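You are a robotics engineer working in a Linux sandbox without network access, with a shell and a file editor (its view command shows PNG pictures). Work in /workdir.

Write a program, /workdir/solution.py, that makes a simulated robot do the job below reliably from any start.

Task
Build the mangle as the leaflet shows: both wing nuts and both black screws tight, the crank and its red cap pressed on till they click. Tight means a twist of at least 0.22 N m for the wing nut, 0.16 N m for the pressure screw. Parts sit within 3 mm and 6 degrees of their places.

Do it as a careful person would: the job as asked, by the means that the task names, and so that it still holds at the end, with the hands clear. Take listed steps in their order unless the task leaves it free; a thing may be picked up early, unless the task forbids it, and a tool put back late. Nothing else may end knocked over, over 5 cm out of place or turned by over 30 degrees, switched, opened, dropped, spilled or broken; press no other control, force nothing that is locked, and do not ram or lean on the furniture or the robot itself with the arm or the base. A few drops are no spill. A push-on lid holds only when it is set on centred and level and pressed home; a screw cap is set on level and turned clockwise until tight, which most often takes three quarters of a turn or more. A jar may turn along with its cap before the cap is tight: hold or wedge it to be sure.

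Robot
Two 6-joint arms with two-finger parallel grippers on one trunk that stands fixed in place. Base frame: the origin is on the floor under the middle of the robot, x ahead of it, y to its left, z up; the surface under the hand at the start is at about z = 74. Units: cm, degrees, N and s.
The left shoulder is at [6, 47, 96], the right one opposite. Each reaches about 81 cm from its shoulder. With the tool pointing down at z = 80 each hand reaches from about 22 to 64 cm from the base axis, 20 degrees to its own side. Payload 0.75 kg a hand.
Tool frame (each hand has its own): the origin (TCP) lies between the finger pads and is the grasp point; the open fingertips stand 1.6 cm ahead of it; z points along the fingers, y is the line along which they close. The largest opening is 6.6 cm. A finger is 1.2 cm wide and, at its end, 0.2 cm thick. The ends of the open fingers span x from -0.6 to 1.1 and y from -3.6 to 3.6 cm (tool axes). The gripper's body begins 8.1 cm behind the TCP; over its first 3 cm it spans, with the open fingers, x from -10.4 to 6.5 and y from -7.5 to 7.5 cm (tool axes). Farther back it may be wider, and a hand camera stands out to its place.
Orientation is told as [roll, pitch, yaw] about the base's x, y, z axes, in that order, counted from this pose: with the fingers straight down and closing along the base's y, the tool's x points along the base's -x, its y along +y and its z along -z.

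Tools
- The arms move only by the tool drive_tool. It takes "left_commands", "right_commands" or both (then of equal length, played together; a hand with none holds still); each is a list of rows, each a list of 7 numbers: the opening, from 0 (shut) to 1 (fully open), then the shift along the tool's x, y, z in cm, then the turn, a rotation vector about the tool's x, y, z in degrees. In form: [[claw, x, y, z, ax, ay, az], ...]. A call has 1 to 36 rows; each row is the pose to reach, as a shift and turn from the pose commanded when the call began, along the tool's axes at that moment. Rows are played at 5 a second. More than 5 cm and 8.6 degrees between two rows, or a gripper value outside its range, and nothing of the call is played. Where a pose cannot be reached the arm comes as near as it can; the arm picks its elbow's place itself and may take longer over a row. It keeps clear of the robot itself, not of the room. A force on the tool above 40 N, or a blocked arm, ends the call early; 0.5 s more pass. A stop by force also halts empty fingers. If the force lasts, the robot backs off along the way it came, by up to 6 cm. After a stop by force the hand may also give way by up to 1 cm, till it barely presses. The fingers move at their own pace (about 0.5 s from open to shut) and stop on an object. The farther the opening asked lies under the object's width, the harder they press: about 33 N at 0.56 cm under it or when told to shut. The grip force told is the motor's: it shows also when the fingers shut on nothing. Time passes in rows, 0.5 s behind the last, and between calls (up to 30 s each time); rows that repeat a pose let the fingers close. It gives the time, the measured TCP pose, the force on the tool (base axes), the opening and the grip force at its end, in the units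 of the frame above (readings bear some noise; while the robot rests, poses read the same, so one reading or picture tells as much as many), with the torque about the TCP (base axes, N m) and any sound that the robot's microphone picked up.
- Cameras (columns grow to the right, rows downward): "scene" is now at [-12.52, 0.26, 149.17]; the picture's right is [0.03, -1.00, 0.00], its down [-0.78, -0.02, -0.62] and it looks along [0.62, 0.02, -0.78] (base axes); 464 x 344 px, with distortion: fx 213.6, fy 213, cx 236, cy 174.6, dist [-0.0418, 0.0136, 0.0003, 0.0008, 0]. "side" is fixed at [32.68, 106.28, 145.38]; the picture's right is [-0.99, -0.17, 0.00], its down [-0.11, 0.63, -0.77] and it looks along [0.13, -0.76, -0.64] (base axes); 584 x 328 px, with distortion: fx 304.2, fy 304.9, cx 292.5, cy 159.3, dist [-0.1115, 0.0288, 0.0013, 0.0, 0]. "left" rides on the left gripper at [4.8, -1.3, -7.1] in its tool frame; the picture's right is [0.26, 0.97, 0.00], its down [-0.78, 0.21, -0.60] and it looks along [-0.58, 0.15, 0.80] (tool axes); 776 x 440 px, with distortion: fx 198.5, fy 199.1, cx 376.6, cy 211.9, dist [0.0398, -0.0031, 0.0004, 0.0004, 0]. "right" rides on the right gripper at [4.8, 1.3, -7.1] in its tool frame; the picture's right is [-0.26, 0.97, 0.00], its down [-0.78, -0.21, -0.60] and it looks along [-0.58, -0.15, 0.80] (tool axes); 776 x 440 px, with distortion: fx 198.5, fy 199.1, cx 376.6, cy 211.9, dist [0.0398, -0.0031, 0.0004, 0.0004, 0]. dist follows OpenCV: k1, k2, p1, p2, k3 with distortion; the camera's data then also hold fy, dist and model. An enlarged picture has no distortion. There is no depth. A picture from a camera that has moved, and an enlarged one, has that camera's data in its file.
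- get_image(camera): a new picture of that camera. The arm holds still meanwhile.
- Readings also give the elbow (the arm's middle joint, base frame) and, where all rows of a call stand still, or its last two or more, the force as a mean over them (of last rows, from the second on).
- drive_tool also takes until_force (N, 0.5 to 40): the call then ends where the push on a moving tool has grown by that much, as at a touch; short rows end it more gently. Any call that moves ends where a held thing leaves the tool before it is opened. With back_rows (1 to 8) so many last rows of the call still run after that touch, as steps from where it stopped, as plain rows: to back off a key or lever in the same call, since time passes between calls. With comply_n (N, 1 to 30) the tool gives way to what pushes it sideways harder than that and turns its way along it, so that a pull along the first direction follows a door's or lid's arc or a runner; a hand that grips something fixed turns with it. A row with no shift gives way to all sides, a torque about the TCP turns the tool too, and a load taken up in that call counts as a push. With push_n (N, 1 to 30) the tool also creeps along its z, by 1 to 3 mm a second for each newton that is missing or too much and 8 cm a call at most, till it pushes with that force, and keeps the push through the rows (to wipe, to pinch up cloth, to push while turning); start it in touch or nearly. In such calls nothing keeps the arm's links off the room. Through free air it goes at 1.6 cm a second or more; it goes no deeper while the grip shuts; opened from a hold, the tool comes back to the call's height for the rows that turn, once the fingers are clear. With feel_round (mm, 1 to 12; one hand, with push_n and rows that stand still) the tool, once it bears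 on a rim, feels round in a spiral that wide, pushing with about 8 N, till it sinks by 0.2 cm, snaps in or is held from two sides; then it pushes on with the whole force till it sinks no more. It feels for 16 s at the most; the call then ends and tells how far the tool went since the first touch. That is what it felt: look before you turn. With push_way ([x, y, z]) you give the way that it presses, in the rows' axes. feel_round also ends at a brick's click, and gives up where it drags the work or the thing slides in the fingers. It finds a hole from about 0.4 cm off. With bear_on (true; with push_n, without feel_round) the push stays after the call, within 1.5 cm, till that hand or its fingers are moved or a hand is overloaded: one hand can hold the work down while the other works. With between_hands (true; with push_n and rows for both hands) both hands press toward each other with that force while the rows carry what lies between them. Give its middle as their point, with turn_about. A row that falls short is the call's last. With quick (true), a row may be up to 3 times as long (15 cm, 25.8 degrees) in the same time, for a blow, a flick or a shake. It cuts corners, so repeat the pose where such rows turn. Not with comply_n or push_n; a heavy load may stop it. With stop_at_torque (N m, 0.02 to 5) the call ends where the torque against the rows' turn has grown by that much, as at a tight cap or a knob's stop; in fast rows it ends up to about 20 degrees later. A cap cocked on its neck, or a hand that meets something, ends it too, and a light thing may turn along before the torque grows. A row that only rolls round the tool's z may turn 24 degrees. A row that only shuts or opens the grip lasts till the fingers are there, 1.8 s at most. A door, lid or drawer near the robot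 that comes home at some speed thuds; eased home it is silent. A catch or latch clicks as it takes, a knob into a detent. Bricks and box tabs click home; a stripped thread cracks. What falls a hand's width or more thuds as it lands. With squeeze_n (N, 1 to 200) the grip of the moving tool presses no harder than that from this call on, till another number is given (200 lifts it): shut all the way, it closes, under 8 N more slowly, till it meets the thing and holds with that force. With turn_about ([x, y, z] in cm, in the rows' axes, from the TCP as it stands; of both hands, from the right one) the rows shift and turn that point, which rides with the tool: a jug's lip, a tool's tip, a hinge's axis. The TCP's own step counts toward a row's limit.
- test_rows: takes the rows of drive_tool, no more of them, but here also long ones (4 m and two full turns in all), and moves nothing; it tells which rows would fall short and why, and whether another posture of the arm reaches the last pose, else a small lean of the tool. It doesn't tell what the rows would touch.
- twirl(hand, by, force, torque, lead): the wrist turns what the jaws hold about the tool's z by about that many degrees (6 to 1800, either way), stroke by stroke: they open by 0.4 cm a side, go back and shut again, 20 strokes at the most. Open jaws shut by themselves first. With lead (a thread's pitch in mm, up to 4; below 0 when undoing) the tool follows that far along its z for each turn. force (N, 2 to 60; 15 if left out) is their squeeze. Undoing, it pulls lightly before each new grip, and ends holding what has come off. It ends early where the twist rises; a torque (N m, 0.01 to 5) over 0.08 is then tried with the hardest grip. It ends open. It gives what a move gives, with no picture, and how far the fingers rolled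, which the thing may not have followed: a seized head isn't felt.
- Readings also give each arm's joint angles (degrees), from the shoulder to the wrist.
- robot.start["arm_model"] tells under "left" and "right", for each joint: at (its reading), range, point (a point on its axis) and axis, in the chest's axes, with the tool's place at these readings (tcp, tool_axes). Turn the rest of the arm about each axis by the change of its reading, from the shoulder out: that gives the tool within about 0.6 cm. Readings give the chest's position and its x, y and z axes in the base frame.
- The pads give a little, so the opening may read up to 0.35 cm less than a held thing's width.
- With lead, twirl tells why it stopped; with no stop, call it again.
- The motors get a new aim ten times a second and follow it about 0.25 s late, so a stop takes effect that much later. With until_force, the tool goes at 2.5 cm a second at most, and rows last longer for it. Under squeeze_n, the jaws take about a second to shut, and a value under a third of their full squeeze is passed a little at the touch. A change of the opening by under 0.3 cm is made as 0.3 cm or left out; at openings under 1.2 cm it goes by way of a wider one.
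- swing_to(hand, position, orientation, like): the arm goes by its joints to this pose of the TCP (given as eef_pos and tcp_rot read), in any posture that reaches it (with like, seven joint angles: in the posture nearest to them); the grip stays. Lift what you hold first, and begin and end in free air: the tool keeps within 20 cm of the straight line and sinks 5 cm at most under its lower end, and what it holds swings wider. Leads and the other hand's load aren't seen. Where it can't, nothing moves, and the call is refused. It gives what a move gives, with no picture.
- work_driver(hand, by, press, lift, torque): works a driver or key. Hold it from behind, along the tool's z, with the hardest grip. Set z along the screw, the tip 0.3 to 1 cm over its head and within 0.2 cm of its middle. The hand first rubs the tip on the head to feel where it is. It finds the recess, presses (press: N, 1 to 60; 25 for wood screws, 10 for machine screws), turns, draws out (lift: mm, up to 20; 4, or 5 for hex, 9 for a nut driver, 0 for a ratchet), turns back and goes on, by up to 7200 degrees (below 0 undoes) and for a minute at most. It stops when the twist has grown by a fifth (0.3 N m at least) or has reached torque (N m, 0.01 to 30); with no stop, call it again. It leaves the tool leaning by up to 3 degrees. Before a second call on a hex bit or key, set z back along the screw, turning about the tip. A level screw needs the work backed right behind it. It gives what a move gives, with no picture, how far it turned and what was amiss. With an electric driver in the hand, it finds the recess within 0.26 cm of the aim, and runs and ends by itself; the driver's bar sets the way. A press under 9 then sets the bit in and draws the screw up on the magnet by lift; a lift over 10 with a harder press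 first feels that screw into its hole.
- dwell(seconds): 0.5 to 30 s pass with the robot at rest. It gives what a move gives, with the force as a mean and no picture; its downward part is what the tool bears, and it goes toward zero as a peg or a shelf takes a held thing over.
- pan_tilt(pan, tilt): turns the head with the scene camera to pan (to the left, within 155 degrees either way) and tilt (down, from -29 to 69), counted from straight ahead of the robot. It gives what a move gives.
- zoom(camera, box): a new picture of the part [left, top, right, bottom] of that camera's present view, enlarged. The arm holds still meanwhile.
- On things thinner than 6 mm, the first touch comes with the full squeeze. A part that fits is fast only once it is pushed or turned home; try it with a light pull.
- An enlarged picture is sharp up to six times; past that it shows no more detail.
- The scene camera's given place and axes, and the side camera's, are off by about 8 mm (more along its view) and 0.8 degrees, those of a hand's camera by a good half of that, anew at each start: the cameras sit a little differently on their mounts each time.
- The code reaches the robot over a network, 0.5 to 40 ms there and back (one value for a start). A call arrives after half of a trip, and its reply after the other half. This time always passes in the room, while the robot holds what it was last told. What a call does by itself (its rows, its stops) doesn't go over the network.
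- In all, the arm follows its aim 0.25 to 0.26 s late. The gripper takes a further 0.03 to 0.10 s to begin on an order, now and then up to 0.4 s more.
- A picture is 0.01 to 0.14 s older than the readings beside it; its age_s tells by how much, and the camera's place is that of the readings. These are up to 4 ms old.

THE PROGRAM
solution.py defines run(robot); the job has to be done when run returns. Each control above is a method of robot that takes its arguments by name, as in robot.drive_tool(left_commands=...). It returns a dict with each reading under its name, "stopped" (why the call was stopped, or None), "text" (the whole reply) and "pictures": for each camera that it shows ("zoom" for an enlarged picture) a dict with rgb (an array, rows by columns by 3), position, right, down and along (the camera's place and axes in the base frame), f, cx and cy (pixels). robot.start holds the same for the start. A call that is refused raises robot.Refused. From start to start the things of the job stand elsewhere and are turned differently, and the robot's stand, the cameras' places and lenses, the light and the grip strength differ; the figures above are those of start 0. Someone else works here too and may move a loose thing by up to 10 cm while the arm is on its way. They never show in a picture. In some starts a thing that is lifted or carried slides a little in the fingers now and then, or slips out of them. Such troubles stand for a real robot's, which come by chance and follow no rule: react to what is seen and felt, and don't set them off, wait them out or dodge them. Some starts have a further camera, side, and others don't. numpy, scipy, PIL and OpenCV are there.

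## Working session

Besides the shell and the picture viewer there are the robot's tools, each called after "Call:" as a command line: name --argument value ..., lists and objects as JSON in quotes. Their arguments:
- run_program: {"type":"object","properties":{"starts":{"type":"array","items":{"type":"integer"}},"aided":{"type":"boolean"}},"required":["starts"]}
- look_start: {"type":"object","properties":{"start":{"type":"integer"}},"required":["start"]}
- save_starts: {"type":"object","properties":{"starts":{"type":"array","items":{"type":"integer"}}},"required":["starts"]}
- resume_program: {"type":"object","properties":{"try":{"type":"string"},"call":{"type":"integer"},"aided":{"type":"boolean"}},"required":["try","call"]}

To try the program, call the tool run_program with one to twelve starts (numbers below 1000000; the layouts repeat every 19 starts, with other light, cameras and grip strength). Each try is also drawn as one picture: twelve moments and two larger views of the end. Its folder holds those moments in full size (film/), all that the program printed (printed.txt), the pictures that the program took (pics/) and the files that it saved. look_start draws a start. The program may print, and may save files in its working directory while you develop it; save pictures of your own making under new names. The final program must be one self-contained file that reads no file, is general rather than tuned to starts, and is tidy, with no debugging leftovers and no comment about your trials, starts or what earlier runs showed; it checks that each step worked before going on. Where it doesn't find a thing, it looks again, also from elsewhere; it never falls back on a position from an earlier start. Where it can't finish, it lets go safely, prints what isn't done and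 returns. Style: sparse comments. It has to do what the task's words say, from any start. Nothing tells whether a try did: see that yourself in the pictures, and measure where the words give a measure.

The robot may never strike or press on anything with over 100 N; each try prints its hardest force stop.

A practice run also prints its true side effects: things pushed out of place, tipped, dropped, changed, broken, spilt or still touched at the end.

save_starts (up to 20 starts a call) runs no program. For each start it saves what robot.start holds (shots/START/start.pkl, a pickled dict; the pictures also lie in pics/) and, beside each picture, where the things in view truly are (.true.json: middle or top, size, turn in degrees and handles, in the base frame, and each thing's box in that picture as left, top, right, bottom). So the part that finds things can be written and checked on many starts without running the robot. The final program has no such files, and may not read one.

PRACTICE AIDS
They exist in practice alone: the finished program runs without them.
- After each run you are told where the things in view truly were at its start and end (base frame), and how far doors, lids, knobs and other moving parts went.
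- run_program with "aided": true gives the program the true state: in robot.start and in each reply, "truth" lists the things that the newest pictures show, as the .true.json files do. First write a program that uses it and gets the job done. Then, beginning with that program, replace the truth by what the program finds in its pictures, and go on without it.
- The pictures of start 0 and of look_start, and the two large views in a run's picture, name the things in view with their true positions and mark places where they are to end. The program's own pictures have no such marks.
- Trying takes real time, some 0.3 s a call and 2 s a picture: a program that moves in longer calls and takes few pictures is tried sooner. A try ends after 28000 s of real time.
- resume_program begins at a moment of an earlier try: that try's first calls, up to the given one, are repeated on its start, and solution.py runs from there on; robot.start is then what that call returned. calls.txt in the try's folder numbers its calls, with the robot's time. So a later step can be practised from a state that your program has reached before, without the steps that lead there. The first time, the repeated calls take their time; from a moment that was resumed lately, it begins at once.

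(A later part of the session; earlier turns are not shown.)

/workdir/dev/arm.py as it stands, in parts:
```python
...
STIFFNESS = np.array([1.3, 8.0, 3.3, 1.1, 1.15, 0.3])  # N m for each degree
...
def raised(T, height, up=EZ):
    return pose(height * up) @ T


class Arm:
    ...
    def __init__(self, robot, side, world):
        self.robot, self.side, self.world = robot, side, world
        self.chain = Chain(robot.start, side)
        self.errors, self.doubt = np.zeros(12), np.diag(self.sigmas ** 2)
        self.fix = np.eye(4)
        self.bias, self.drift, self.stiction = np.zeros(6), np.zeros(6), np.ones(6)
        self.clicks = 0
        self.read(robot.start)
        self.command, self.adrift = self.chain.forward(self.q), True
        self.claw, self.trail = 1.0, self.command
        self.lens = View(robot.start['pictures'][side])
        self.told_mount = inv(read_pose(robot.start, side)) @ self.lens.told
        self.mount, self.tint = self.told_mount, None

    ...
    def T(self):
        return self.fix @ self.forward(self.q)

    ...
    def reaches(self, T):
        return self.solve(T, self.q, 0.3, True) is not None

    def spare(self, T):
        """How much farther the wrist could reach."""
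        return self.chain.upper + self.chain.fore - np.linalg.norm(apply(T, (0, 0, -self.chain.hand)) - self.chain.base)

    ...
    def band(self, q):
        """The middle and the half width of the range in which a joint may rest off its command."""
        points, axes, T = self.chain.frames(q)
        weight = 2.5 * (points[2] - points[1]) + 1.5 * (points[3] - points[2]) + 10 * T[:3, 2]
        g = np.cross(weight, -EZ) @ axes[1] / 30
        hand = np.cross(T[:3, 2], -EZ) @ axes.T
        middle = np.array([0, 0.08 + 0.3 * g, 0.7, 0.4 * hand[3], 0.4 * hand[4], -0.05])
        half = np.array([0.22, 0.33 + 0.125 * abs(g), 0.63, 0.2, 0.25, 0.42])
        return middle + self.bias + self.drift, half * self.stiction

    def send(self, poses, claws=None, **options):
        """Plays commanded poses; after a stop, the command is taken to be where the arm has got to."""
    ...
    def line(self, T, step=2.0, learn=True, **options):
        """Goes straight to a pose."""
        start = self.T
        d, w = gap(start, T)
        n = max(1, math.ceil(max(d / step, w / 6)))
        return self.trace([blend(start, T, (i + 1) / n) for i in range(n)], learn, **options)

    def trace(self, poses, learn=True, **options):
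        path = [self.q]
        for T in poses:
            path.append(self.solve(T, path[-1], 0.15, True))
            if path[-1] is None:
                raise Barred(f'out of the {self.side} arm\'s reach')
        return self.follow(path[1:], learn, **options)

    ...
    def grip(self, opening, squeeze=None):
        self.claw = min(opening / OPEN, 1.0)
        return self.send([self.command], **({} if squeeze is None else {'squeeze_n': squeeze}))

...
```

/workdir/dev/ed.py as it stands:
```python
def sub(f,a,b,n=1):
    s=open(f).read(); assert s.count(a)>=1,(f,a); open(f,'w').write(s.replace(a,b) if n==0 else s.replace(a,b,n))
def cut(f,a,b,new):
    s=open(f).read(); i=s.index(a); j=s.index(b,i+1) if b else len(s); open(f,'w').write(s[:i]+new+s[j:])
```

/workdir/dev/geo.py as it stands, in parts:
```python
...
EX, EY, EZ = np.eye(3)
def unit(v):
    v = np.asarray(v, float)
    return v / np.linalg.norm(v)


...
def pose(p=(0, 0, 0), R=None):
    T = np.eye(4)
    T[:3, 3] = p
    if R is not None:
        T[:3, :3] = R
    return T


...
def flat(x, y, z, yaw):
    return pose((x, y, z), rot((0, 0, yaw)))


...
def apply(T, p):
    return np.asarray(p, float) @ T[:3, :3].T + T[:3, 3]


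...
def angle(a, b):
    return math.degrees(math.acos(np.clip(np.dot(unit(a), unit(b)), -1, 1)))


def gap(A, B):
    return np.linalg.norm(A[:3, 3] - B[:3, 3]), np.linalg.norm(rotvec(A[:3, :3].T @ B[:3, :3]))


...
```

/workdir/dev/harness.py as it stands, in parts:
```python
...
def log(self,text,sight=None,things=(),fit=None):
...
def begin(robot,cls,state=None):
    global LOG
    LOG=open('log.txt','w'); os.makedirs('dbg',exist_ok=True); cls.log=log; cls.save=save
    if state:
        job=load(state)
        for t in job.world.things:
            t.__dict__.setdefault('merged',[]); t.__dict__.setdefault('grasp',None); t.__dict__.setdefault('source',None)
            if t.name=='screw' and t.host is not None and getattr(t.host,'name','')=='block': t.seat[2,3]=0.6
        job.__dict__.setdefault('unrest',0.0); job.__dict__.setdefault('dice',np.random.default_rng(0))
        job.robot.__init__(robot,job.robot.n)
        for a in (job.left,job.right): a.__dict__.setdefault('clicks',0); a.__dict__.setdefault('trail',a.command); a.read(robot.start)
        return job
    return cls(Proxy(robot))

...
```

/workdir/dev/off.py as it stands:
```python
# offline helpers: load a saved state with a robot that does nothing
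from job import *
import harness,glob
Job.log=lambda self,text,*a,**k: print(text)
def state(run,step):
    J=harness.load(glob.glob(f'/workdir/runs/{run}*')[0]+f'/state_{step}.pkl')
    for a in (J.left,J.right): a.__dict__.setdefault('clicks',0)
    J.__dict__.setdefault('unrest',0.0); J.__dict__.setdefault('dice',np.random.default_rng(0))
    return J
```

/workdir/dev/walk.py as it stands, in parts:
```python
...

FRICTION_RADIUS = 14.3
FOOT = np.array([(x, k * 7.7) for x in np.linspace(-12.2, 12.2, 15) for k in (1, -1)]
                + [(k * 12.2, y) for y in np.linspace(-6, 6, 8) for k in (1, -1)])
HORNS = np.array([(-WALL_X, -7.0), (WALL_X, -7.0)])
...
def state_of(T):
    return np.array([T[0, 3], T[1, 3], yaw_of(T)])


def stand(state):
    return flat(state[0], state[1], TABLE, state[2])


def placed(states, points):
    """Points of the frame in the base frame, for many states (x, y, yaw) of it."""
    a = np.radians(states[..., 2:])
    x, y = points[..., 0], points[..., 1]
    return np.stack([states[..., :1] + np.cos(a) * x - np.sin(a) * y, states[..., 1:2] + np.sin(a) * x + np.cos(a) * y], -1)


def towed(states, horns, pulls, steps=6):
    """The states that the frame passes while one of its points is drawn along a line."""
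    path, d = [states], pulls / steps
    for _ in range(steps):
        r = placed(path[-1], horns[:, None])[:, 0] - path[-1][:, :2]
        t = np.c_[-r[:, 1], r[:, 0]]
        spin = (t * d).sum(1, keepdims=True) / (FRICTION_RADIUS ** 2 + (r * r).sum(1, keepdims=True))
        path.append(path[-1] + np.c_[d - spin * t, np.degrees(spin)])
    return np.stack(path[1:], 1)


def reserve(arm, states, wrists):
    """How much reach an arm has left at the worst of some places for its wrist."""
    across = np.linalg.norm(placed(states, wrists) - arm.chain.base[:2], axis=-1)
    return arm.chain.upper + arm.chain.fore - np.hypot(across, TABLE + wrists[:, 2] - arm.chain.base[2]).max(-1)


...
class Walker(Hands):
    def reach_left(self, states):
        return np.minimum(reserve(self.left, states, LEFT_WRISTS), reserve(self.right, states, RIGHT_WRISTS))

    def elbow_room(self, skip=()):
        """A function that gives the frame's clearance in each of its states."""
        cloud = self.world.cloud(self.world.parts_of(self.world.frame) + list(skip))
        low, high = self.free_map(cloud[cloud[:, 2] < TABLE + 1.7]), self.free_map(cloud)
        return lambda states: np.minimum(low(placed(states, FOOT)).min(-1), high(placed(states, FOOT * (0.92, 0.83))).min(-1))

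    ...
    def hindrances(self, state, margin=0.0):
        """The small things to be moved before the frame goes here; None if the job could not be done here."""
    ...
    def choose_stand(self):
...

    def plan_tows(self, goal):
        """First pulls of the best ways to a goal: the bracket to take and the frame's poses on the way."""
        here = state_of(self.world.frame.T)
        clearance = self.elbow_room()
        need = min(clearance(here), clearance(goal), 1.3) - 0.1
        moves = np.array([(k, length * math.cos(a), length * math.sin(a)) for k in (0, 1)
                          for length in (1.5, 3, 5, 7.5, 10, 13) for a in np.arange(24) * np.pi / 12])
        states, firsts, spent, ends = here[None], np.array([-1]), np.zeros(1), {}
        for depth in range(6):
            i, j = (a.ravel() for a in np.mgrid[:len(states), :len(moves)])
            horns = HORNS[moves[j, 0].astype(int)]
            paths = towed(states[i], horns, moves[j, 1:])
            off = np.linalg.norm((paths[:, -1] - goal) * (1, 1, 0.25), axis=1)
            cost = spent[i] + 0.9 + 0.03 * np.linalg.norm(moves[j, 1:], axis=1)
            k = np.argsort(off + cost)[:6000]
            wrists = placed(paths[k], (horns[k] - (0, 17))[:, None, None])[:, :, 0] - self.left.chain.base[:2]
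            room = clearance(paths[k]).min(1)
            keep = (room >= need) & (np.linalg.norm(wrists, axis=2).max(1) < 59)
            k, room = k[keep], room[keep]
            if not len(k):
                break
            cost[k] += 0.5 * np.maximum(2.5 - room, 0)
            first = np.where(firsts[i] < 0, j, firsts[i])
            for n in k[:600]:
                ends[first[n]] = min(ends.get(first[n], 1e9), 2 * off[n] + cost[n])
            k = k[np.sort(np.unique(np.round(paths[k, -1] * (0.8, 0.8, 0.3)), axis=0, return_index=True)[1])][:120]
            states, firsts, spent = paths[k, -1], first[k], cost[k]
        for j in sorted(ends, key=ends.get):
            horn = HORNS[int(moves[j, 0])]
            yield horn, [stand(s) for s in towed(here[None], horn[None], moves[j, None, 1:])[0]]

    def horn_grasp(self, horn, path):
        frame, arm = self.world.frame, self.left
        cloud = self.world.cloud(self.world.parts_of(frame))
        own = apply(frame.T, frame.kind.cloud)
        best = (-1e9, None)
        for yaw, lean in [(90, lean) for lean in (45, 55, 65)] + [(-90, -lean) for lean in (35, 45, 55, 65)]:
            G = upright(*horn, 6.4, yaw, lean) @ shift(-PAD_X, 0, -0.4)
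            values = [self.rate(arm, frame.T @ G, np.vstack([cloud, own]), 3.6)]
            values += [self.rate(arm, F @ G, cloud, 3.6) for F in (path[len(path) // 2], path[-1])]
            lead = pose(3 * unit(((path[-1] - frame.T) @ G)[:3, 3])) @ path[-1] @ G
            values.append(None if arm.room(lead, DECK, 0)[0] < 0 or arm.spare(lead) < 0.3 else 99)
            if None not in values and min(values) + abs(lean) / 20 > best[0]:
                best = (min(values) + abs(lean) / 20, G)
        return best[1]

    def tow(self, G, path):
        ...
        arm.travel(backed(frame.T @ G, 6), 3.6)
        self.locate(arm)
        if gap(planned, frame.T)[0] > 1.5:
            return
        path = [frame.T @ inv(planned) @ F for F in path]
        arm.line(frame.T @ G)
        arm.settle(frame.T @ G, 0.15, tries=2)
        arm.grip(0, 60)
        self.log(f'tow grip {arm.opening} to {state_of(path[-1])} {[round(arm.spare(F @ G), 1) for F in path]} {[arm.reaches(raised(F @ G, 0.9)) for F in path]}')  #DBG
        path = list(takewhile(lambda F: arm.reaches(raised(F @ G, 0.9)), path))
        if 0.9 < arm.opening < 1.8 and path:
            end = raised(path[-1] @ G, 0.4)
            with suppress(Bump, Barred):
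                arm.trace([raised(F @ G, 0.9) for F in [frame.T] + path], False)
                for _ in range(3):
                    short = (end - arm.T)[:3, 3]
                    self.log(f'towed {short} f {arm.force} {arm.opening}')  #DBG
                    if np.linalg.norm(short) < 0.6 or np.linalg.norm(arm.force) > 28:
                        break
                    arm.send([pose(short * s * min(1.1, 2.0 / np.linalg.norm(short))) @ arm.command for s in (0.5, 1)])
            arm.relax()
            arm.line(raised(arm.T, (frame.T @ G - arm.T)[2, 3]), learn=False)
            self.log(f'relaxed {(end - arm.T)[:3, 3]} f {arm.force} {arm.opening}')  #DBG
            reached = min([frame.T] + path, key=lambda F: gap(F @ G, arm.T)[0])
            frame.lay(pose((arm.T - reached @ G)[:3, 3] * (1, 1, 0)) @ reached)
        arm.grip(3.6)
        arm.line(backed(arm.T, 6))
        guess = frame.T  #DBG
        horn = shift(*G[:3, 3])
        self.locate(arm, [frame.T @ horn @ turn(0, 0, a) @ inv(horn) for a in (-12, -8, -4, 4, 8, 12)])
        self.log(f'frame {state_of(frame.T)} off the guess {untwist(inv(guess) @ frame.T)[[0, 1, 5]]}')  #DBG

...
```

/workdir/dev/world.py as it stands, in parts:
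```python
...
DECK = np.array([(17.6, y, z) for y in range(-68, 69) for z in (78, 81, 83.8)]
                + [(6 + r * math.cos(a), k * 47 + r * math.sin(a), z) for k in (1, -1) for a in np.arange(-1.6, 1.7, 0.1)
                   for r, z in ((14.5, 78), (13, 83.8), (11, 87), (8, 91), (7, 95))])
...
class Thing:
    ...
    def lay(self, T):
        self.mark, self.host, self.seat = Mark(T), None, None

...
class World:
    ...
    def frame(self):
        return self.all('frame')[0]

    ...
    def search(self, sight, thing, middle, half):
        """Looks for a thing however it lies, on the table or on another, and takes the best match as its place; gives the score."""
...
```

View /workdir/pics/a.png

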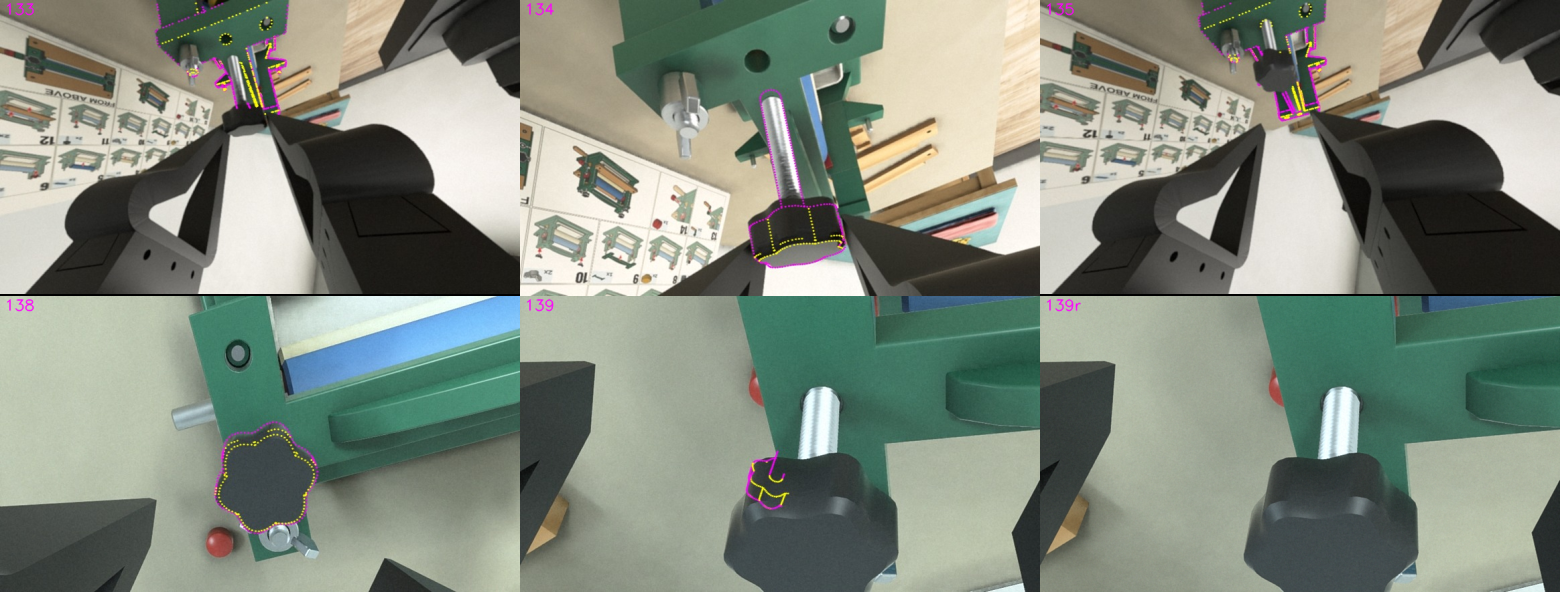

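```bash
cd /workdir/dev; grep -A16 "^#749" ../runs/054_start4/texts.txt | grep "left_\(ft\|open\|eef\)"; grep -A16 "^#748" ../runs/054_start4/texts.txt | grep "left_\(ft\|open\|eef\|fing\)"; ./lg 054_start5 "walk \[" | grep -v "locate\|relaxed" | sed 's/\[True, True, True, True, True, True\]/ok/; s/^\[[0-9]* [0-9]*s\]//' | cut -c1-130 | sed -n '18,84p'
```

```text
left_eef_pos: [39.9, 12.23, 100.69]
left_ft_force: [1.6, -0.9, -0.7]
left_opening: 0.97
left_eef_pos: [40.1, 12.29, 96.72]
left_ft_force: [0.4, 0.2, 0.4]
left_opening: 3.06
left_finger_force: 22.1
 walk [49.44 9.79 -100.37] reach -8.5 goal [37. 14.18 -105. ] 2.6
 tow grip 1.38 to [44. 9.68 -112.7 ] [np.float64(13.4), np.float64(14.6), np.float64(15.8), np.float64(17.0), np.float64(18.1), np
 towed [-2.3 -1.66 0.34] f [13.9 -6.2 -11.2] 1.45
 towed [-1.78 -1.97 0.3 ] f [14.2 1.8 -12.1] 1.52
 towed [-1.54 -1.96 0.25] f [11.2 14.7 -11. ] 1.59
 frame [45.65 10.37 -112.3 ] off the guess [0.06 1. -1.51]
 walk [45.65 10.37 -112.3 ] reach -5.3 goal [37. 14.37 -105. ] 2.8
 tow grip 1.39 to [39.52 11.72 -93.63] [np.float64(31.0), np.float64(31.9), np.float64(32.6), np.float64(33.1), np.float64(33.5), 
 towed [-0.52 0.08 -0.19] f [12.8 -11.5 -16.9] 1.4
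 frame [41.09 11.75 -92.37] off the guess [-0.15 1.12 1.25]
 walk [41.09 11.75 -92.37] reach -2.6 goal [37. 14.37 -105. ] 2.8
 tow grip 1.39 to [40.17 11.76 -95.31] [np.float64(14.0), np.float64(14.3), np.float64(14.5), np.float64(14.7), np.float64(15.0), 
 towed [-0.56 -0.23 0.36] f [7.6 -10.5 -12. ] 1.39
 towed [-0.35 -0.33 0.32] f [10.1 -9.1 -12.4] 1.4
 frame [40.57 12.08 -95.96] off the guess [0.08 0.16 -1.1 ]
 walk [40.57 12.08 -95.96] reach -1.8 goal [37. 14.37 -105. ] 2.8
 tow grip 1.39 to [39.55 12.97 -94.42] [np.float64(34.1), np.float64(34.3), np.float64(34.5), np.float64(34.6), np.float64(34.8), 
 towed [0.18 0.3 0.25] f [11.9 -13. -14.4] 1.4
 frame [39.55 12.7 -93.52] off the guess [-0.06 0.15 0.91]
 walk [39.55 12.7 -93.52] reach -0.9 goal [37. 14.37 -105. ] 2.8
 tow grip 1.39 to [42.07 11.4 -83.64] [np.float64(14.6), np.float64(13.6), np.float64(12.6), np.float64(11.6), np.float64(10.6), n
 towed [1.66 -1.06 1.28] f [-11.4 17.2 0.2] 1.51
 towed [0.19 -0.32 1.35] f [-8.2 11.6 -11.8] 1.46
 towed [-0.5 -0.1 1. ] f [-3. 5. -22.2] 1.44
 frame [40.68 11.42 -83.96] off the guess [-0.03 -1.41 -0.32]
 walk [40.68 11.42 -83.96] reach -3.2 goal [37. 14.42 -105. ] 2.8
 tow grip 1.38 to [42.6 11.44 -89.49] [np.float64(30.6), np.float64(30.7), np.float64(30.8), np.float64(30.9), np.float64(31.0), n
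 towed [1.49 0.01 0.49] f [-1.6 -5.7 -20.2] 1.47
 towed [-0.11 -0.95 0.37] f [-4.7 2.3 -18.7] 1.42
 towed [-0.18 -0.94 0.31] f [-7.2 9. -16.3] 1.44
 frame [41.88 12.12 -90.84] off the guess [0.12 -0.75 -1.35]
 walk [41.88 12.12 -90.84] reach -3.0 goal [37. 14.42 -105. ] 2.8
 tow grip 1.39 to [40.94 12.08 -88.04] [np.float64(32.3), np.float64(32.2), np.float64(32.2), np.float64(32.2), np.float64(32.1), 
 towed [-0.18 -0.2 0.36] f [9.4 -3.2 -15.3] 1.39
 frame [41.04 12.31 -87.71] off the guess [-0.09 -0.01 0.8 ]
 walk [41.04 12.31 -87.71] reach -2.5 goal [37. 14.42 -105. ] 2.8
 tow grip 1.39 to [39.58 13.07 -93.7 ] [np.float64(13.0), np.float64(13.6), np.float64(14.2), np.float64(14.8), np.float64(15.4), 
 towed [-0.19 -0.02 0.38] f [8. -10.8 -10.6] 1.39
 frame [40. 13.03 -94.44] off the guess [0.05 0.27 -0.74]
 walk [40. 13.03 -94.44] reach -0.9 goal [37. 14.42 -105. ] 2.8
 tow grip 1.39 to [39.02 11.92 -94.79] [np.float64(16.0), np.float64(15.9), np.float64(15.8), np.float64(15.7), np.float64(15.5), 
 towed [-0.97 -1.03 0.36] f [3.4 5.1 -5.5] 1.4
 towed [-0.99 -0.95 0.35] f [2.9 12.2 -4.8] 1.44
 towed [-0.94 -0.9 0.27] f [4.4 17.6 -4.8] 1.48
 frame [39.95 12.87 -94.15] off the guess [-0.12 0.01 0.34]
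 walk [39.95 12.87 -94.15] reach -1.0 goal [37. 13.87 -105. ] 2.4
 tow grip 1.39 to [38.95 11.79 -94.49] [np.float64(15.8), np.float64(15.7), np.float64(15.5), np.float64(15.4), np.float64(15.3), 
 towed [-0.99 -1. 0.36] f [4.3 4.9 -7.5] 1.4
 towed [-0.95 -0.94 0.31] f [5.5 8.2 -8.9] 1.44
 towed [-0.96 -0.88 0.29] f [5.7 14.1 -7.5] 1.47
 frame [39.93 12.92 -94.12] off the guess [-0.18 0.09 0.07]
 walk [39.93 12.92 -94.12] reach -1.0 goal [37. 13.87 -105. ] 2.4
 tow grip 1.39 to [38.96 11.82 -94.46] [np.float64(15.8), np.float64(15.7), np.float64(15.6), np.float64(15.4), np.float64(15.3), 
 towed [-1. -1.04 0.42] f [6.9 0.1 -5.6] 1.4
 towed [-0.98 -0.99 0.4 ] f [5.9 7.4 -4.2] 1.45
 towed [-0.96 -0.93 0.38] f [8.3 12.5 -6.6] 1.48
 frame [39.9 12.94 -94.33] off the guess [-0.11 0.04 -0.17]
 walk [39.9 12.94 -94.33] reach -0.9 goal [37. 13.87 -105. ] 2.4
 tow grip 1.39 to [38.92 11.85 -94.68] [np.float64(15.9), np.float64(15.8), np.float64(15.7), np.float64(15.6), np.float64(15.5), 
 towed [-1.09 -1. 0.44] f [5.8 3.6 -9. ] 1.4
 towed [-1.08 -0.94 0.39] f [7.2 6.3 -9.8] 1.43
 towed [-1.05 -0.88 0.36] f [8.6 10.4 -11.3] 1.47
 frame [39.91 12.95 -94.38] off the guess [-0.15 0. 0. ]
 walk [39.91 12.95 -94.38] reach -0.9 goal [37. 13.87 -105. ] 2.4
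 tow grip 1.39 to [38.92 11.85 -94.73] [np.float64(15.9), np.float64(15.8), np.float64(15.7), np.float64(15.6), np.float64(15.5), 
 towed [-1.48 -0.97 0.61] f [8.2 -1. -8.6] 1.39
 towed [-1.12 -1.07 0.52] f [10.3 3.7 -12.2] 1.45
```

```bash
cd /workdir/dev; cat > tows.py <<'E'
import sys,re,glob
for d in sorted(glob.glob(f'/workdir/runs/{sys.argv[1]}*')):
    print(d.split('/')[-1]); out=''
    for l in open(d+'/log.txt'):
        l=re.sub(r'\[ +','[',re.sub(r' +',' ',l))
        r=lambda s:'('+','.join(f'{float(x):.{0 if abs(float(x))>60 else 1}f}' for x in s.split())+')'
        if m:=re.search(r'walk \[(.*?)\] reach (\S+) goal \[(.*?)\]',l): out+=f'\n{r(m[1])} r{m[2]} g{r(m[3])}'
        elif m:=re.search(r'tow (\S+) (\S+) to \[(.*?)\]',l): out+=f' {m[1]}->{r(m[3])}'
        elif m:=re.search(r'towed \[(.*?)\] f \[(.*?)\]',l): out+=f' {r(m[1])[:-1].rsplit(",",1)[0]})f'+r(m[2]).replace('.0','')
        elif 'stopped=st' in l: out+=' STOP'
        elif 'recover' in l or 'back off' in l or 'shift' in l and out: out+=' '+' '.join(l.split()[2:4])
        elif 'saved walk_frame' in l: break
    print(out.strip())
E
python tows.py 054_start7; python tows.py 054_start4; python - <<'E'
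import cv2,numpy as np
a=[cv2.imread(f'/workdir/runs/054_start{n}/film.png')[600:,:640] for n in (5,7)]
cv2.imwrite('/workdir/pics/a.png',np.hstack(a))
E
```

```text
054_start7
(56.4,10.6,-85) r-14.3 g(36.0,13.6,-95) grip->(50.0,11.0,-103) (-1.6,-1.2)f(12.5,-8.2,-10.8) (-1.1,-1.5)f(11.9,-0.4,-10.1) (-0.8,-1.6)f(10.2,9.7,-14.1)
(51.8,11.5,-104) r-9.0 g(36.0,13.6,-95) grip->(43.5,10.9,-78) (-1.6,-1.0)f(12.8,2.1,-6.6) (-0.5,-0.4)f(13.1,5.1,-1.3) (-0.4,-0.4)f(13.5,9.1,8.4) recover frame
(46.7,11.9,-77) r-7.1 g(36.0,13.6,-95) grip->(43.3,11.0,-67) (-1.1,-0.8)f(10.3,3.7,-10.6) (-0.2,-0.1)f(12.5,1.1,-13.8)
(44.2,11.7,-65) r-5.9 g(36.0,13.6,-95) grip->(40.1,10.8,-79) (-1.8,-1.0)f(11.8,-9.7,-11.3) (-0.7,-1.3)f(8,3.1,-13.7) (-0.5,-1.2)f(3.3,18.4,-12.1)
(41.1,11.3,-80) r-3.7 g(36.0,13.3,-95) grip->(39.4,11.5,-86) (-0.8,-0.2)f(8.3,-11,-10.3) (-0.5,-0.3)f(9.9,-8.1,-11.4) (-0.1,-0.5)f(9.5,-5.1,-13.4)
(39.7,11.8,-88) r-2.0 g(36.0,13.3,-95) grip->(39.3,11.0,-85) (-0.1,-0.9)f(3.8,4.4,-12.4) (0.3,-0.5)f(-0.2,9.2,-12.7) (0.4,-0.4)f(-7.1,15.5,-11)
(38.9,11.6,-84) r-2.0 g(36.0,13.3,-95) grip->(38.1,10.4,-85) (-1.1,-1.2)f(2.6,8.2,-0.9) (-1.1,-1.1)f(3.3,13.6,-0.7) (-1.1,-1.1)f(2.3,22.2,0)
(38.8,11.2,-83) r-2.2 g(36.0,13.3,-95) grip->(37.8,10.6,-85) (-1.1,-0.6)f(8.2,-9.7,-11.1) (-0.6,-0.8)f(8.2,-2.8,-12.4) (0.1,-0.9)f(5.3,10.1,-19.2)
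(38.0,11.2,-86) r-1.7 g(35.0,13.2,-90) grip->(38.3,10.1,-83) (0.7,-1.2)f(-10.3,22.3,5.4) (-0.3,-0.5)f(-9.5,21.5,2.6) (-0.5,-0.2)f(-6.4,20.8,-7.1)
(38.2,10.5,-82) r-2.5 g(35.0,13.2,-90) grip->(37.8,11.3,-85) (0.4,0.4)f(5.5,-13.9,-13.8) (0.8,0.2)f(3.4,-13.6,-15.9) (0.9,0.2)f(1.1,-14,-16.2)
(37.3,11.0,-87) r-1.3 g(35.0,13.2,-90) grip->(37.1,9.6,-86) (-0.1,-1.4)f(-4.9,16.2,0.1) (-0.5,-0.8)f(-5,22.1,-2) (-0.7,-0.3)f(-3.1,21.7,-6.2)
(37.4,10.1,-84) r-2.2 g(35.0,13.2,-90) grip->(38.4,10.4,-82) (1.6,0.1)f(-6.9,7.7,0.1) (1.4,0.2)f(-14.9,12.1,0.5) (0.5,0.6)f(-15.5,9.4,0.3)
(37.7,9.9,-82) r-2.6 g(37.0,13.9,-100) grip->(38.6,11.0,-81) (1.1,1.1)f(2.8,-15.2,-11.9) (1.6,0.8)f(-1.5,-19.4,-12.9) (1.6,0.8)f(-6.6,-18.9,-15.2)
(37.9,10.5,-83) r-2.3 g(37.0,13.9,-100) grip->(37.4,12.6,-88) (1.1,1.0)f(3.8,-15.5,-12.2) (1.5,0.8)f(-1.2,-17.3,-13.3) (1.5,0.8)f(-6.8,-17.2,-13.8)
(36.3,11.5,-92) r-0.2 g(37.0,13.9,-100)
054_start4
(54.1,22.1,-94) r-5.3 g(42.0,23.1,-100) grip->(47.1,22.0,-111) (-2.0,-1.7)f(16.6,-1.7,-10.1) (-1.5,-1.8)f(20,3.6,-12.2) (-0.7,-1.5)f(15.1,13.8,-5.1) STOP
(49.2,22.5,-109) r-1.5 g(42.0,23.1,-100) grip->(46.6,22.0,-113) (-1.2,-1.4)f(14.4,-4.3,-13.7) (-0.7,-1.6)f(17.4,2.3,-13.6) (-0.2,-1.1)f(9.8,13.8,-9.9)
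(46.6,22.2,-111) r0.6 g(42.0,23.1,-100) grip->(43.6,21.2,-102)
(46.4,21.9,-112) r0.6 g(42.0,23.1,-100) grip->(43.4,22.4,-102)
(46.3,21.9,-112) r0.6 g(43.0,22.9,-110) grip->(44.5,22.7,-116) (-0.5,-0.4)f(11.4,-5.7,-12.3) (-0.3,-0.6)f(14.1,-5.2,-15.5) (-0.1,-0.7)f(14.2,-1.1,-14.8)
(45.2,23.0,-118) r2.0 g(43.0,22.9,-110) grip->(43.4,22.1,-112) (-0.0,-0.8)f(9.4,2,-14.2) (0.1,-0.8)f(6.2,8.2,-13.1) back off
(43.3,22.9,-112) r3.7 g(43.0,22.9,-110)
```

View /workdir/pics/a.png

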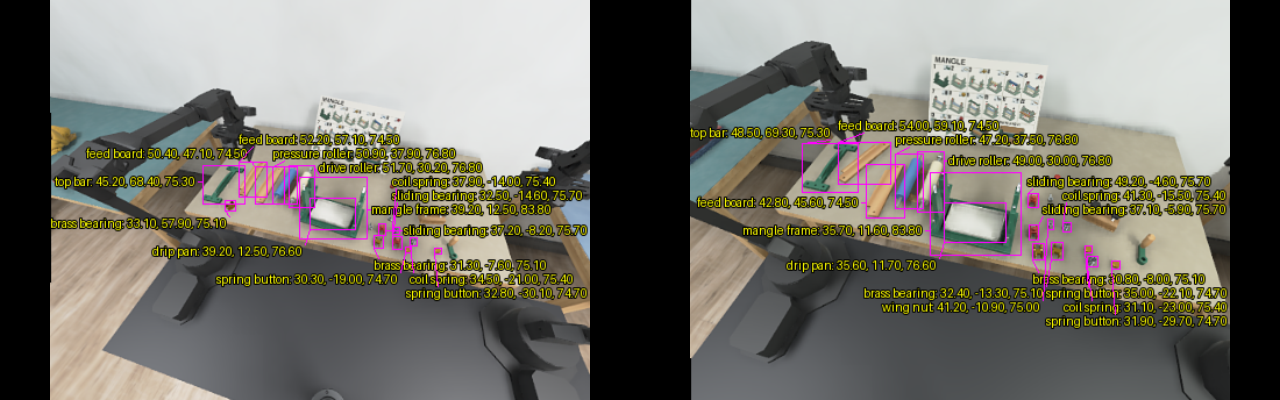

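```bash
cd /workdir/dev; python - <<'E'
from ed import *
cut('walk.py',"def towed(","def reserve(",'''def towed(states, horns, swings, slides, steps=6):
    """The states that the frame passes while a lifted bracket is swung round the far corner and drawn away from it."""
    s = np.arange(1, steps + 1)[:, None] / steps
    pivots = placed(states, -horns[:, None])
    turned = np.concatenate([pivots + 0 * s, states[:, None, 2:] + swings[:, None, None] * s], 2)
    middles = horns[:, None] * (1 + slides[:, None, None] * s / np.linalg.norm(HORNS[0]))
    return np.concatenate([placed(turned, middles[:, :, None])[:, :, 0], turned[..., 2:]], 2)


''')
sub('walk.py',"FRICTION_RADIUS = 14.3\n","BRACKET_LOAD = 13.0\n")
cut('walk.py',"    def plan_tows(","    def horn_grasp(",'''    def plan_tows(self, goal):
        """First pulls of the best ways to a goal: the bracket to take and the frame's poses on the way.
        The arm is too weak across its reach to slide the frame there."""
        here, base = state_of(self.world.frame.T), self.left.chain.base[:2]
        clearance = self.elbow_room()
        need = min(clearance(here), clearance(goal), 1.3) - 0.1
        moves = np.array([(k, j * swing, slide) for k in (0, 1) for swing in (1.5, 4, 7, 10, 14, 19, 25, 32) for j in (1, -1)
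                          for slide in (-3, -1.5, 0, 1.5, 3, 5, 8)])
        states, firsts, spent, ends = here[None], np.array([-1]), np.zeros(1), {}
        for depth in range(8):
            i, j = (a.ravel() for a in np.mgrid[:len(states), :len(moves)])
            horns = HORNS[moves[j, 0].astype(int)]
            paths = towed(states[i], horns, *moves[j, 1:].T)
            off = np.linalg.norm((paths[:, -1] - goal) * (1, 1, 0.25), axis=1)
            way, at = placed(paths[:, 2], horns[:, None])[:, 0] - paths[:, 2, :2], paths[:, 2, :2] - base
            lever = np.abs(way[:, 0] * at[:, 1] - way[:, 1] * at[:, 0]) / np.linalg.norm(HORNS[0])
            cost = spent[i] + 0.7 + 0.01 * np.abs(moves[j, 1]) + np.abs(moves[j, 2]) * (0.05 + 50 * (lever > 33))
            k = np.argsort(off + cost)[:6000]
            wrists = placed(paths[k], (horns[k] - (0, 17))[:, None, None])[:, :, 0] - base
            room = clearance(paths[k]).min(1)
            keep = (room >= need) & (np.linalg.norm(wrists, axis=2).max(1) < 58.5) & (cost[k] < 50)
            k, room = k[keep], room[keep]
            if not len(k):
                break
            cost[k] += 0.5 * np.maximum(2.5 - room, 0)
            first = np.where(firsts[i] < 0, j, firsts[i])
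            for n in k[:600]:
                ends[first[n]] = min(ends.get(first[n], 1e9), 2 * off[n] + cost[n])
            k = k[np.sort(np.unique(np.round(paths[k, -1] * (0.8, 0.8, 0.3)), axis=0, return_index=True)[1])][:160]
            states, firsts, spent = paths[k, -1], first[k], cost[k]
        for j in sorted(ends, key=ends.get):
            horn = HORNS[int(moves[j, 0])]
            yield horn, [stand(s) for s in towed(here[None], horn[None], *moves[j, 1:, None])[0]]

''')
sub('walk.py',"[(90, lean) for lean in (45, 55, 65)]","[(90, lean) for lean in (25, 35, 45, 55, 65)]")
sub('walk.py',"""            lead = pose(3 * unit(((path[-1] - frame.T) @ G)[:3, 3])) @ path[-1] @ G
            values.append(None if arm.room(lead, DECK, 0)[0] < 0 or arm.spare(lead) < 0.3 else 99)
""","""            lead = pose(1.5 * unit(((path[-1] - frame.T) @ G)[:3, 3]) + EZ) @ path[-1] @ G
            values.append(None if arm.room(lead, DECK, 0)[0] < 0.5 or arm.spare(lead) < 0.5 else 99)
""")
cut('walk.py',"        self.log(f'tow grip","        arm.grip(3.6)\n",'''        self.log(f'tow {"LR"[int(G[0, 3] > 0)]} {angle(G[:3, 2], -EZ):.0f} to {state_of(path[-1])}')  #DBG
        path = list(takewhile(lambda F: arm.reaches(raised(F @ G, 1.2)), path))
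        if 0.9 < arm.opening < 1.8 and path:
            start, end = arm.T, raised(path[-1] @ G, 0.4)
            with suppress(Bump, Barred, Lost):
                for arm.burden in (0.5 * BRACKET_LOAD, BRACKET_LOAD, 1.25 * BRACKET_LOAD):
                    arm.line(raised(start, 0.4), learn=False)
                    self.log(f'lifted {arm.burden} {(arm.T - start)[:3, 3]} {gap(arm.T, start)[1]:.1f} f {arm.force}')  #DBG
                    if (arm.T - start)[2, 3] > 0.3:
                        break
                arm.trace([raised(F @ G, 0.4) for F in path], False)
                for _ in range(3):
                    short = (end - arm.T)[:3, 3]
                    self.log(f'towed {short} f {arm.force} {arm.opening}')  #DBG
                    if np.linalg.norm(short) < 0.6 or np.linalg.norm(arm.force[:2]) > 22:
                        break
                    arm.send([pose(short * s * min(1.1, 2.0 / np.linalg.norm(short))) @ arm.command for s in (0.5, 1)])
            arm.burden = 0.0
            arm.line(raised(arm.T, (start - arm.T)[2, 3]), 0.3, False)
            self.log(f'relaxed {(end - arm.T)[:3, 3]} f {arm.force} {arm.opening}')  #DBG
            reached = min([frame.T] + path, key=lambda F: gap(F @ G, arm.T)[0])
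            frame.lay(pose((arm.T - reached @ G)[:3, 3] * (1, 1, 0)) @ reached)
''')
sub('arm.py',"""        return middle + self.bias + self.drift, half""","""        sag = np.degrees(self.burden * np.cross(axes, T[:3, 3] - points)[:, 2]) / 100 / STIFFNESS
        return middle + self.bias + self.drift - sag, half""")
sub('arm.py',"        self.clicks = 0\n","        self.clicks, self.burden = 0, 0.0\n")
sub('harness.py',"a.__dict__.setdefault('clicks',0);","a.__dict__.setdefault('clicks',0); a.__dict__.setdefault('burden',0);")
sub('off.py',"a.__dict__.setdefault('clicks',0)","a.__dict__.setdefault('clicks',0); a.__dict__.setdefault('burden',0)")
E
sed -n '/^class Chain/,$p' geo.py | sed -n '/def frames/,/def inverse/p'
cat > t43.py <<'E'
from off import *
import sys,time
for run in sys.argv[1:]:
    J=state(run,'put_pan'); w=J.world; f=w.frame
    t=time.time(); goal,h=J.choose_stand(); print(run,state_of(f.T),'goal',goal,J.reach_left(goal),[x.name for x in h],time.time()-t)
    for x in h: x.lay(flat(30,70,74,0))
    for n in range(12):
        here=state_of(f.T)
        if J.reach_left(here)>min(2,J.reach_left(goal)-0.6) and J.hindrances(here)==[]: break
        t=time.time()
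        for m,(horn,path) in enumerate(J.plan_tows(goal)):
            G=J.horn_grasp(horn,path)
            if G is not None: break
        slide=np.linalg.norm(apply(path[-1],(*-horn,0))-apply(f.T,(*-horn,0)))
        f.lay(path[-1]); print('  ',m,'LR'[int(horn[0]>0)],round(angle(G[:3,2],-EZ)),f'slide {slide:.1f}',state_of(f.T),round(J.reach_left(state_of(f.T)),1),round(J.elbow_room()(state_of(f.T)),1),f'{time.time()-t:.1f}s')
E
python t43.py 054_start7 054_start5 054_start4
```

```text
    def frames(self, q):
        """Joint points, joint axes and the tool pose."""
        q = np.asarray(q, float) * self.signs
        R0 = rot((0, 0, q[0]))
        R1 = R0 @ rot((0, q[1] + self.crook, 0))
        elbow = self.base + R1[:, 2] * self.upper
        R2 = R0 @ rot((0, q[1] + q[2] - 90, 0))
        wrist = elbow + R2[:, 0] * self.fore
        R3 = R2 @ rot((q[3], 0, 0))
        R4 = R3 @ rot((0, q[4], 0))
        R5 = R4 @ rot((q[5], 0, 0))
        points = np.array([self.base, self.base, elbow, wrist, wrist, wrist])
        axes = np.array([EZ, R0[:, 1], R0[:, 1], R2[:, 0], R3[:, 1], R4[:, 0]]) * self.signs[:, None]
        return points, axes, pose(wrist + R5[:, 0] * self.hand, R5 @ self.mount)

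    def forward(self, q):
        return self.frames(q)[2]

    def jacobian(self, q):
        """Shift (cm) and turn (degrees) of the tool for each degree of each joint."""
        points, axes, T = self.frames(q)
        return np.vstack([np.radians(np.cross(axes, T[:3, 3] - points)).T, axes.T])

    def inverse(self, T, near=None, slack=0.0):
054_start7 [ 56.44  10.6  -84.97] goal [ 36.   13.6 -95. ] 1.8525263038142228 [] 0.16042780876159668
   0 R 45 slide 0.0 [ 54.61  11.82 -94.97] -11.2 2.5 1.3s
   0 L 35 slide 8.0 [ 42.69  10.84 -62.97] -5.5 1.3 1.3s
   3 L 35 slide 0.0 [ 42.53  10.55 -61.47] -5.6 1.5 1.3s
   1 L 35 slide 0.0 [ 42.69  10.84 -62.97] -5.5 1.3 1.4s
   3 L 35 slide 0.0 [ 42.53  10.55 -61.47] -5.6 1.5 1.4s
   1 L 35 slide 0.0 [ 42.69  10.84 -62.97] -5.5 1.3 1.3s
   3 L 35 slide 0.0 [ 42.53  10.55 -61.47] -5.6 1.5 1.3s
   1 L 35 slide 0.0 [ 42.69  10.84 -62.97] -5.5 1.3 1.2s
   3 L 35 slide 0.0 [ 42.53  10.55 -61.47] -5.6 1.5 1.3s
   1 L 35 slide 0.0 [ 42.69  10.84 -62.97] -5.5 1.3 1.3s
   3 L 35 slide 0.0 [ 42.53  10.55 -61.47] -5.6 1.5 1.3s
   1 L 35 slide 0.0 [ 42.69  10.84 -62.97] -5.5 1.3 1.3s
054_start5 [ 57.     8.18 -92.13] goal [  37.     14.18 -105.  ] 2.625940579570681 ['brass bearing'] 0.1679527759552002
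   0 L 45 slide 1.5 [ 56.23   5.75 -82.13] -17.4 4.3 1.2s
   1 L 35 slide 8.0 [ 48.45   9.13 -72.13] -10.3 2.7 1.3s
   1 L 35 slide 3.0 [ 45.85  10.67 -70.63] -7.6 3.3 1.3s
   0 R 35 slide 0.0 [ 42.04  12.35 -89.63] -3.0 1.9 1.2s
   0 L 35 slide 0.0 [ 40.82  11.41 -82.63] -3.3 1.9 1.3s
   0 R 25 slide 0.0 [  37.44   13.85 -101.63] 1.8 1.3 1.2s
   0 L 35 slide 0.0 [  37.13   13.72 -100.13] 1.7 1.3 1.2s
   0 L 35 slide 0.0 [  37.44   13.85 -101.63] 1.8 1.3 1.2s
   0 L 35 slide 0.0 [  37.13   13.72 -100.13] 1.7 1.3 1.2s
   0 L 35 slide 0.0 [  37.44   13.85 -101.63] 1.8 1.3 1.2s
   0 L 35 slide 0.0 [  37.13   13.72 -100.13] 1.7 1.3 1.2s
   0 L 35 slide 0.0 [  37.44   13.85 -101.63] 1.8 1.3 1.2s
054_start4 [ 54.13  22.11 -93.71] goal [  42.     23.11 -100.  ] 5.258722677837923 [] 0.16839289665222168
   0 L 45 slide 3.0 [ 47.64  20.14 -68.71] -4.8 1.4 1.2s
   0 R 35 slide 0.0 [  41.53   23.45 -100.71] 5.9 2.3 1.2s
```

```bash
cd /workdir/dev; wc -l *.py | tail -70; ls /workdir/runs | tail -20
```

```text
    38 an.py
   341 arm.py
    24 drive.py
     4 ed.py
    87 ex.py
   163 geo.py
   532 hands.py
    86 harness.py
   539 job.py
   307 job_old.py
    18 manual.py
    17 mosaic.py
     9 off.py
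    73 pfit.py
    12 plot.py
   193 shapes.py
    18 sheet.py
     5 show.py
    22 t1.py
    34 t10.py
    32 t11.py
    55 t12.py
    30 t13.py
    18 t14.py
    47 t15.py
    15 t16.py
    30 t17.py
    15 t18.py
    13 t19.py
    16 t2.py
    11 t20.py
    18 t21.py
    45 t22.py
     9 t23.py
     8 t24.py
    19 t25.py
    10 t26.py
    10 t27.py
    58 t3.py
    10 t30.py
     9 t4.py
    18 t40.py
    12 t41.py
     8 t42.py
    15 t43.py
    13 t5.py
    24 t6.py
    38 t7.py
    10 t8.py
    11 t9.py
    13 tows.py
    21 truth.py
   433 vis.py
   229 walk.py
   338 world.py
  4183 total
040_start0
041_start0
042_start0
043_start0
044_start0
045_start0
046_start0
047_start0
048_start1
048_start2
049_start3
049_start4
050_start0
051_start3
052_start3
053_start3
054_start4
054_start5
054_start6
054_start7
```

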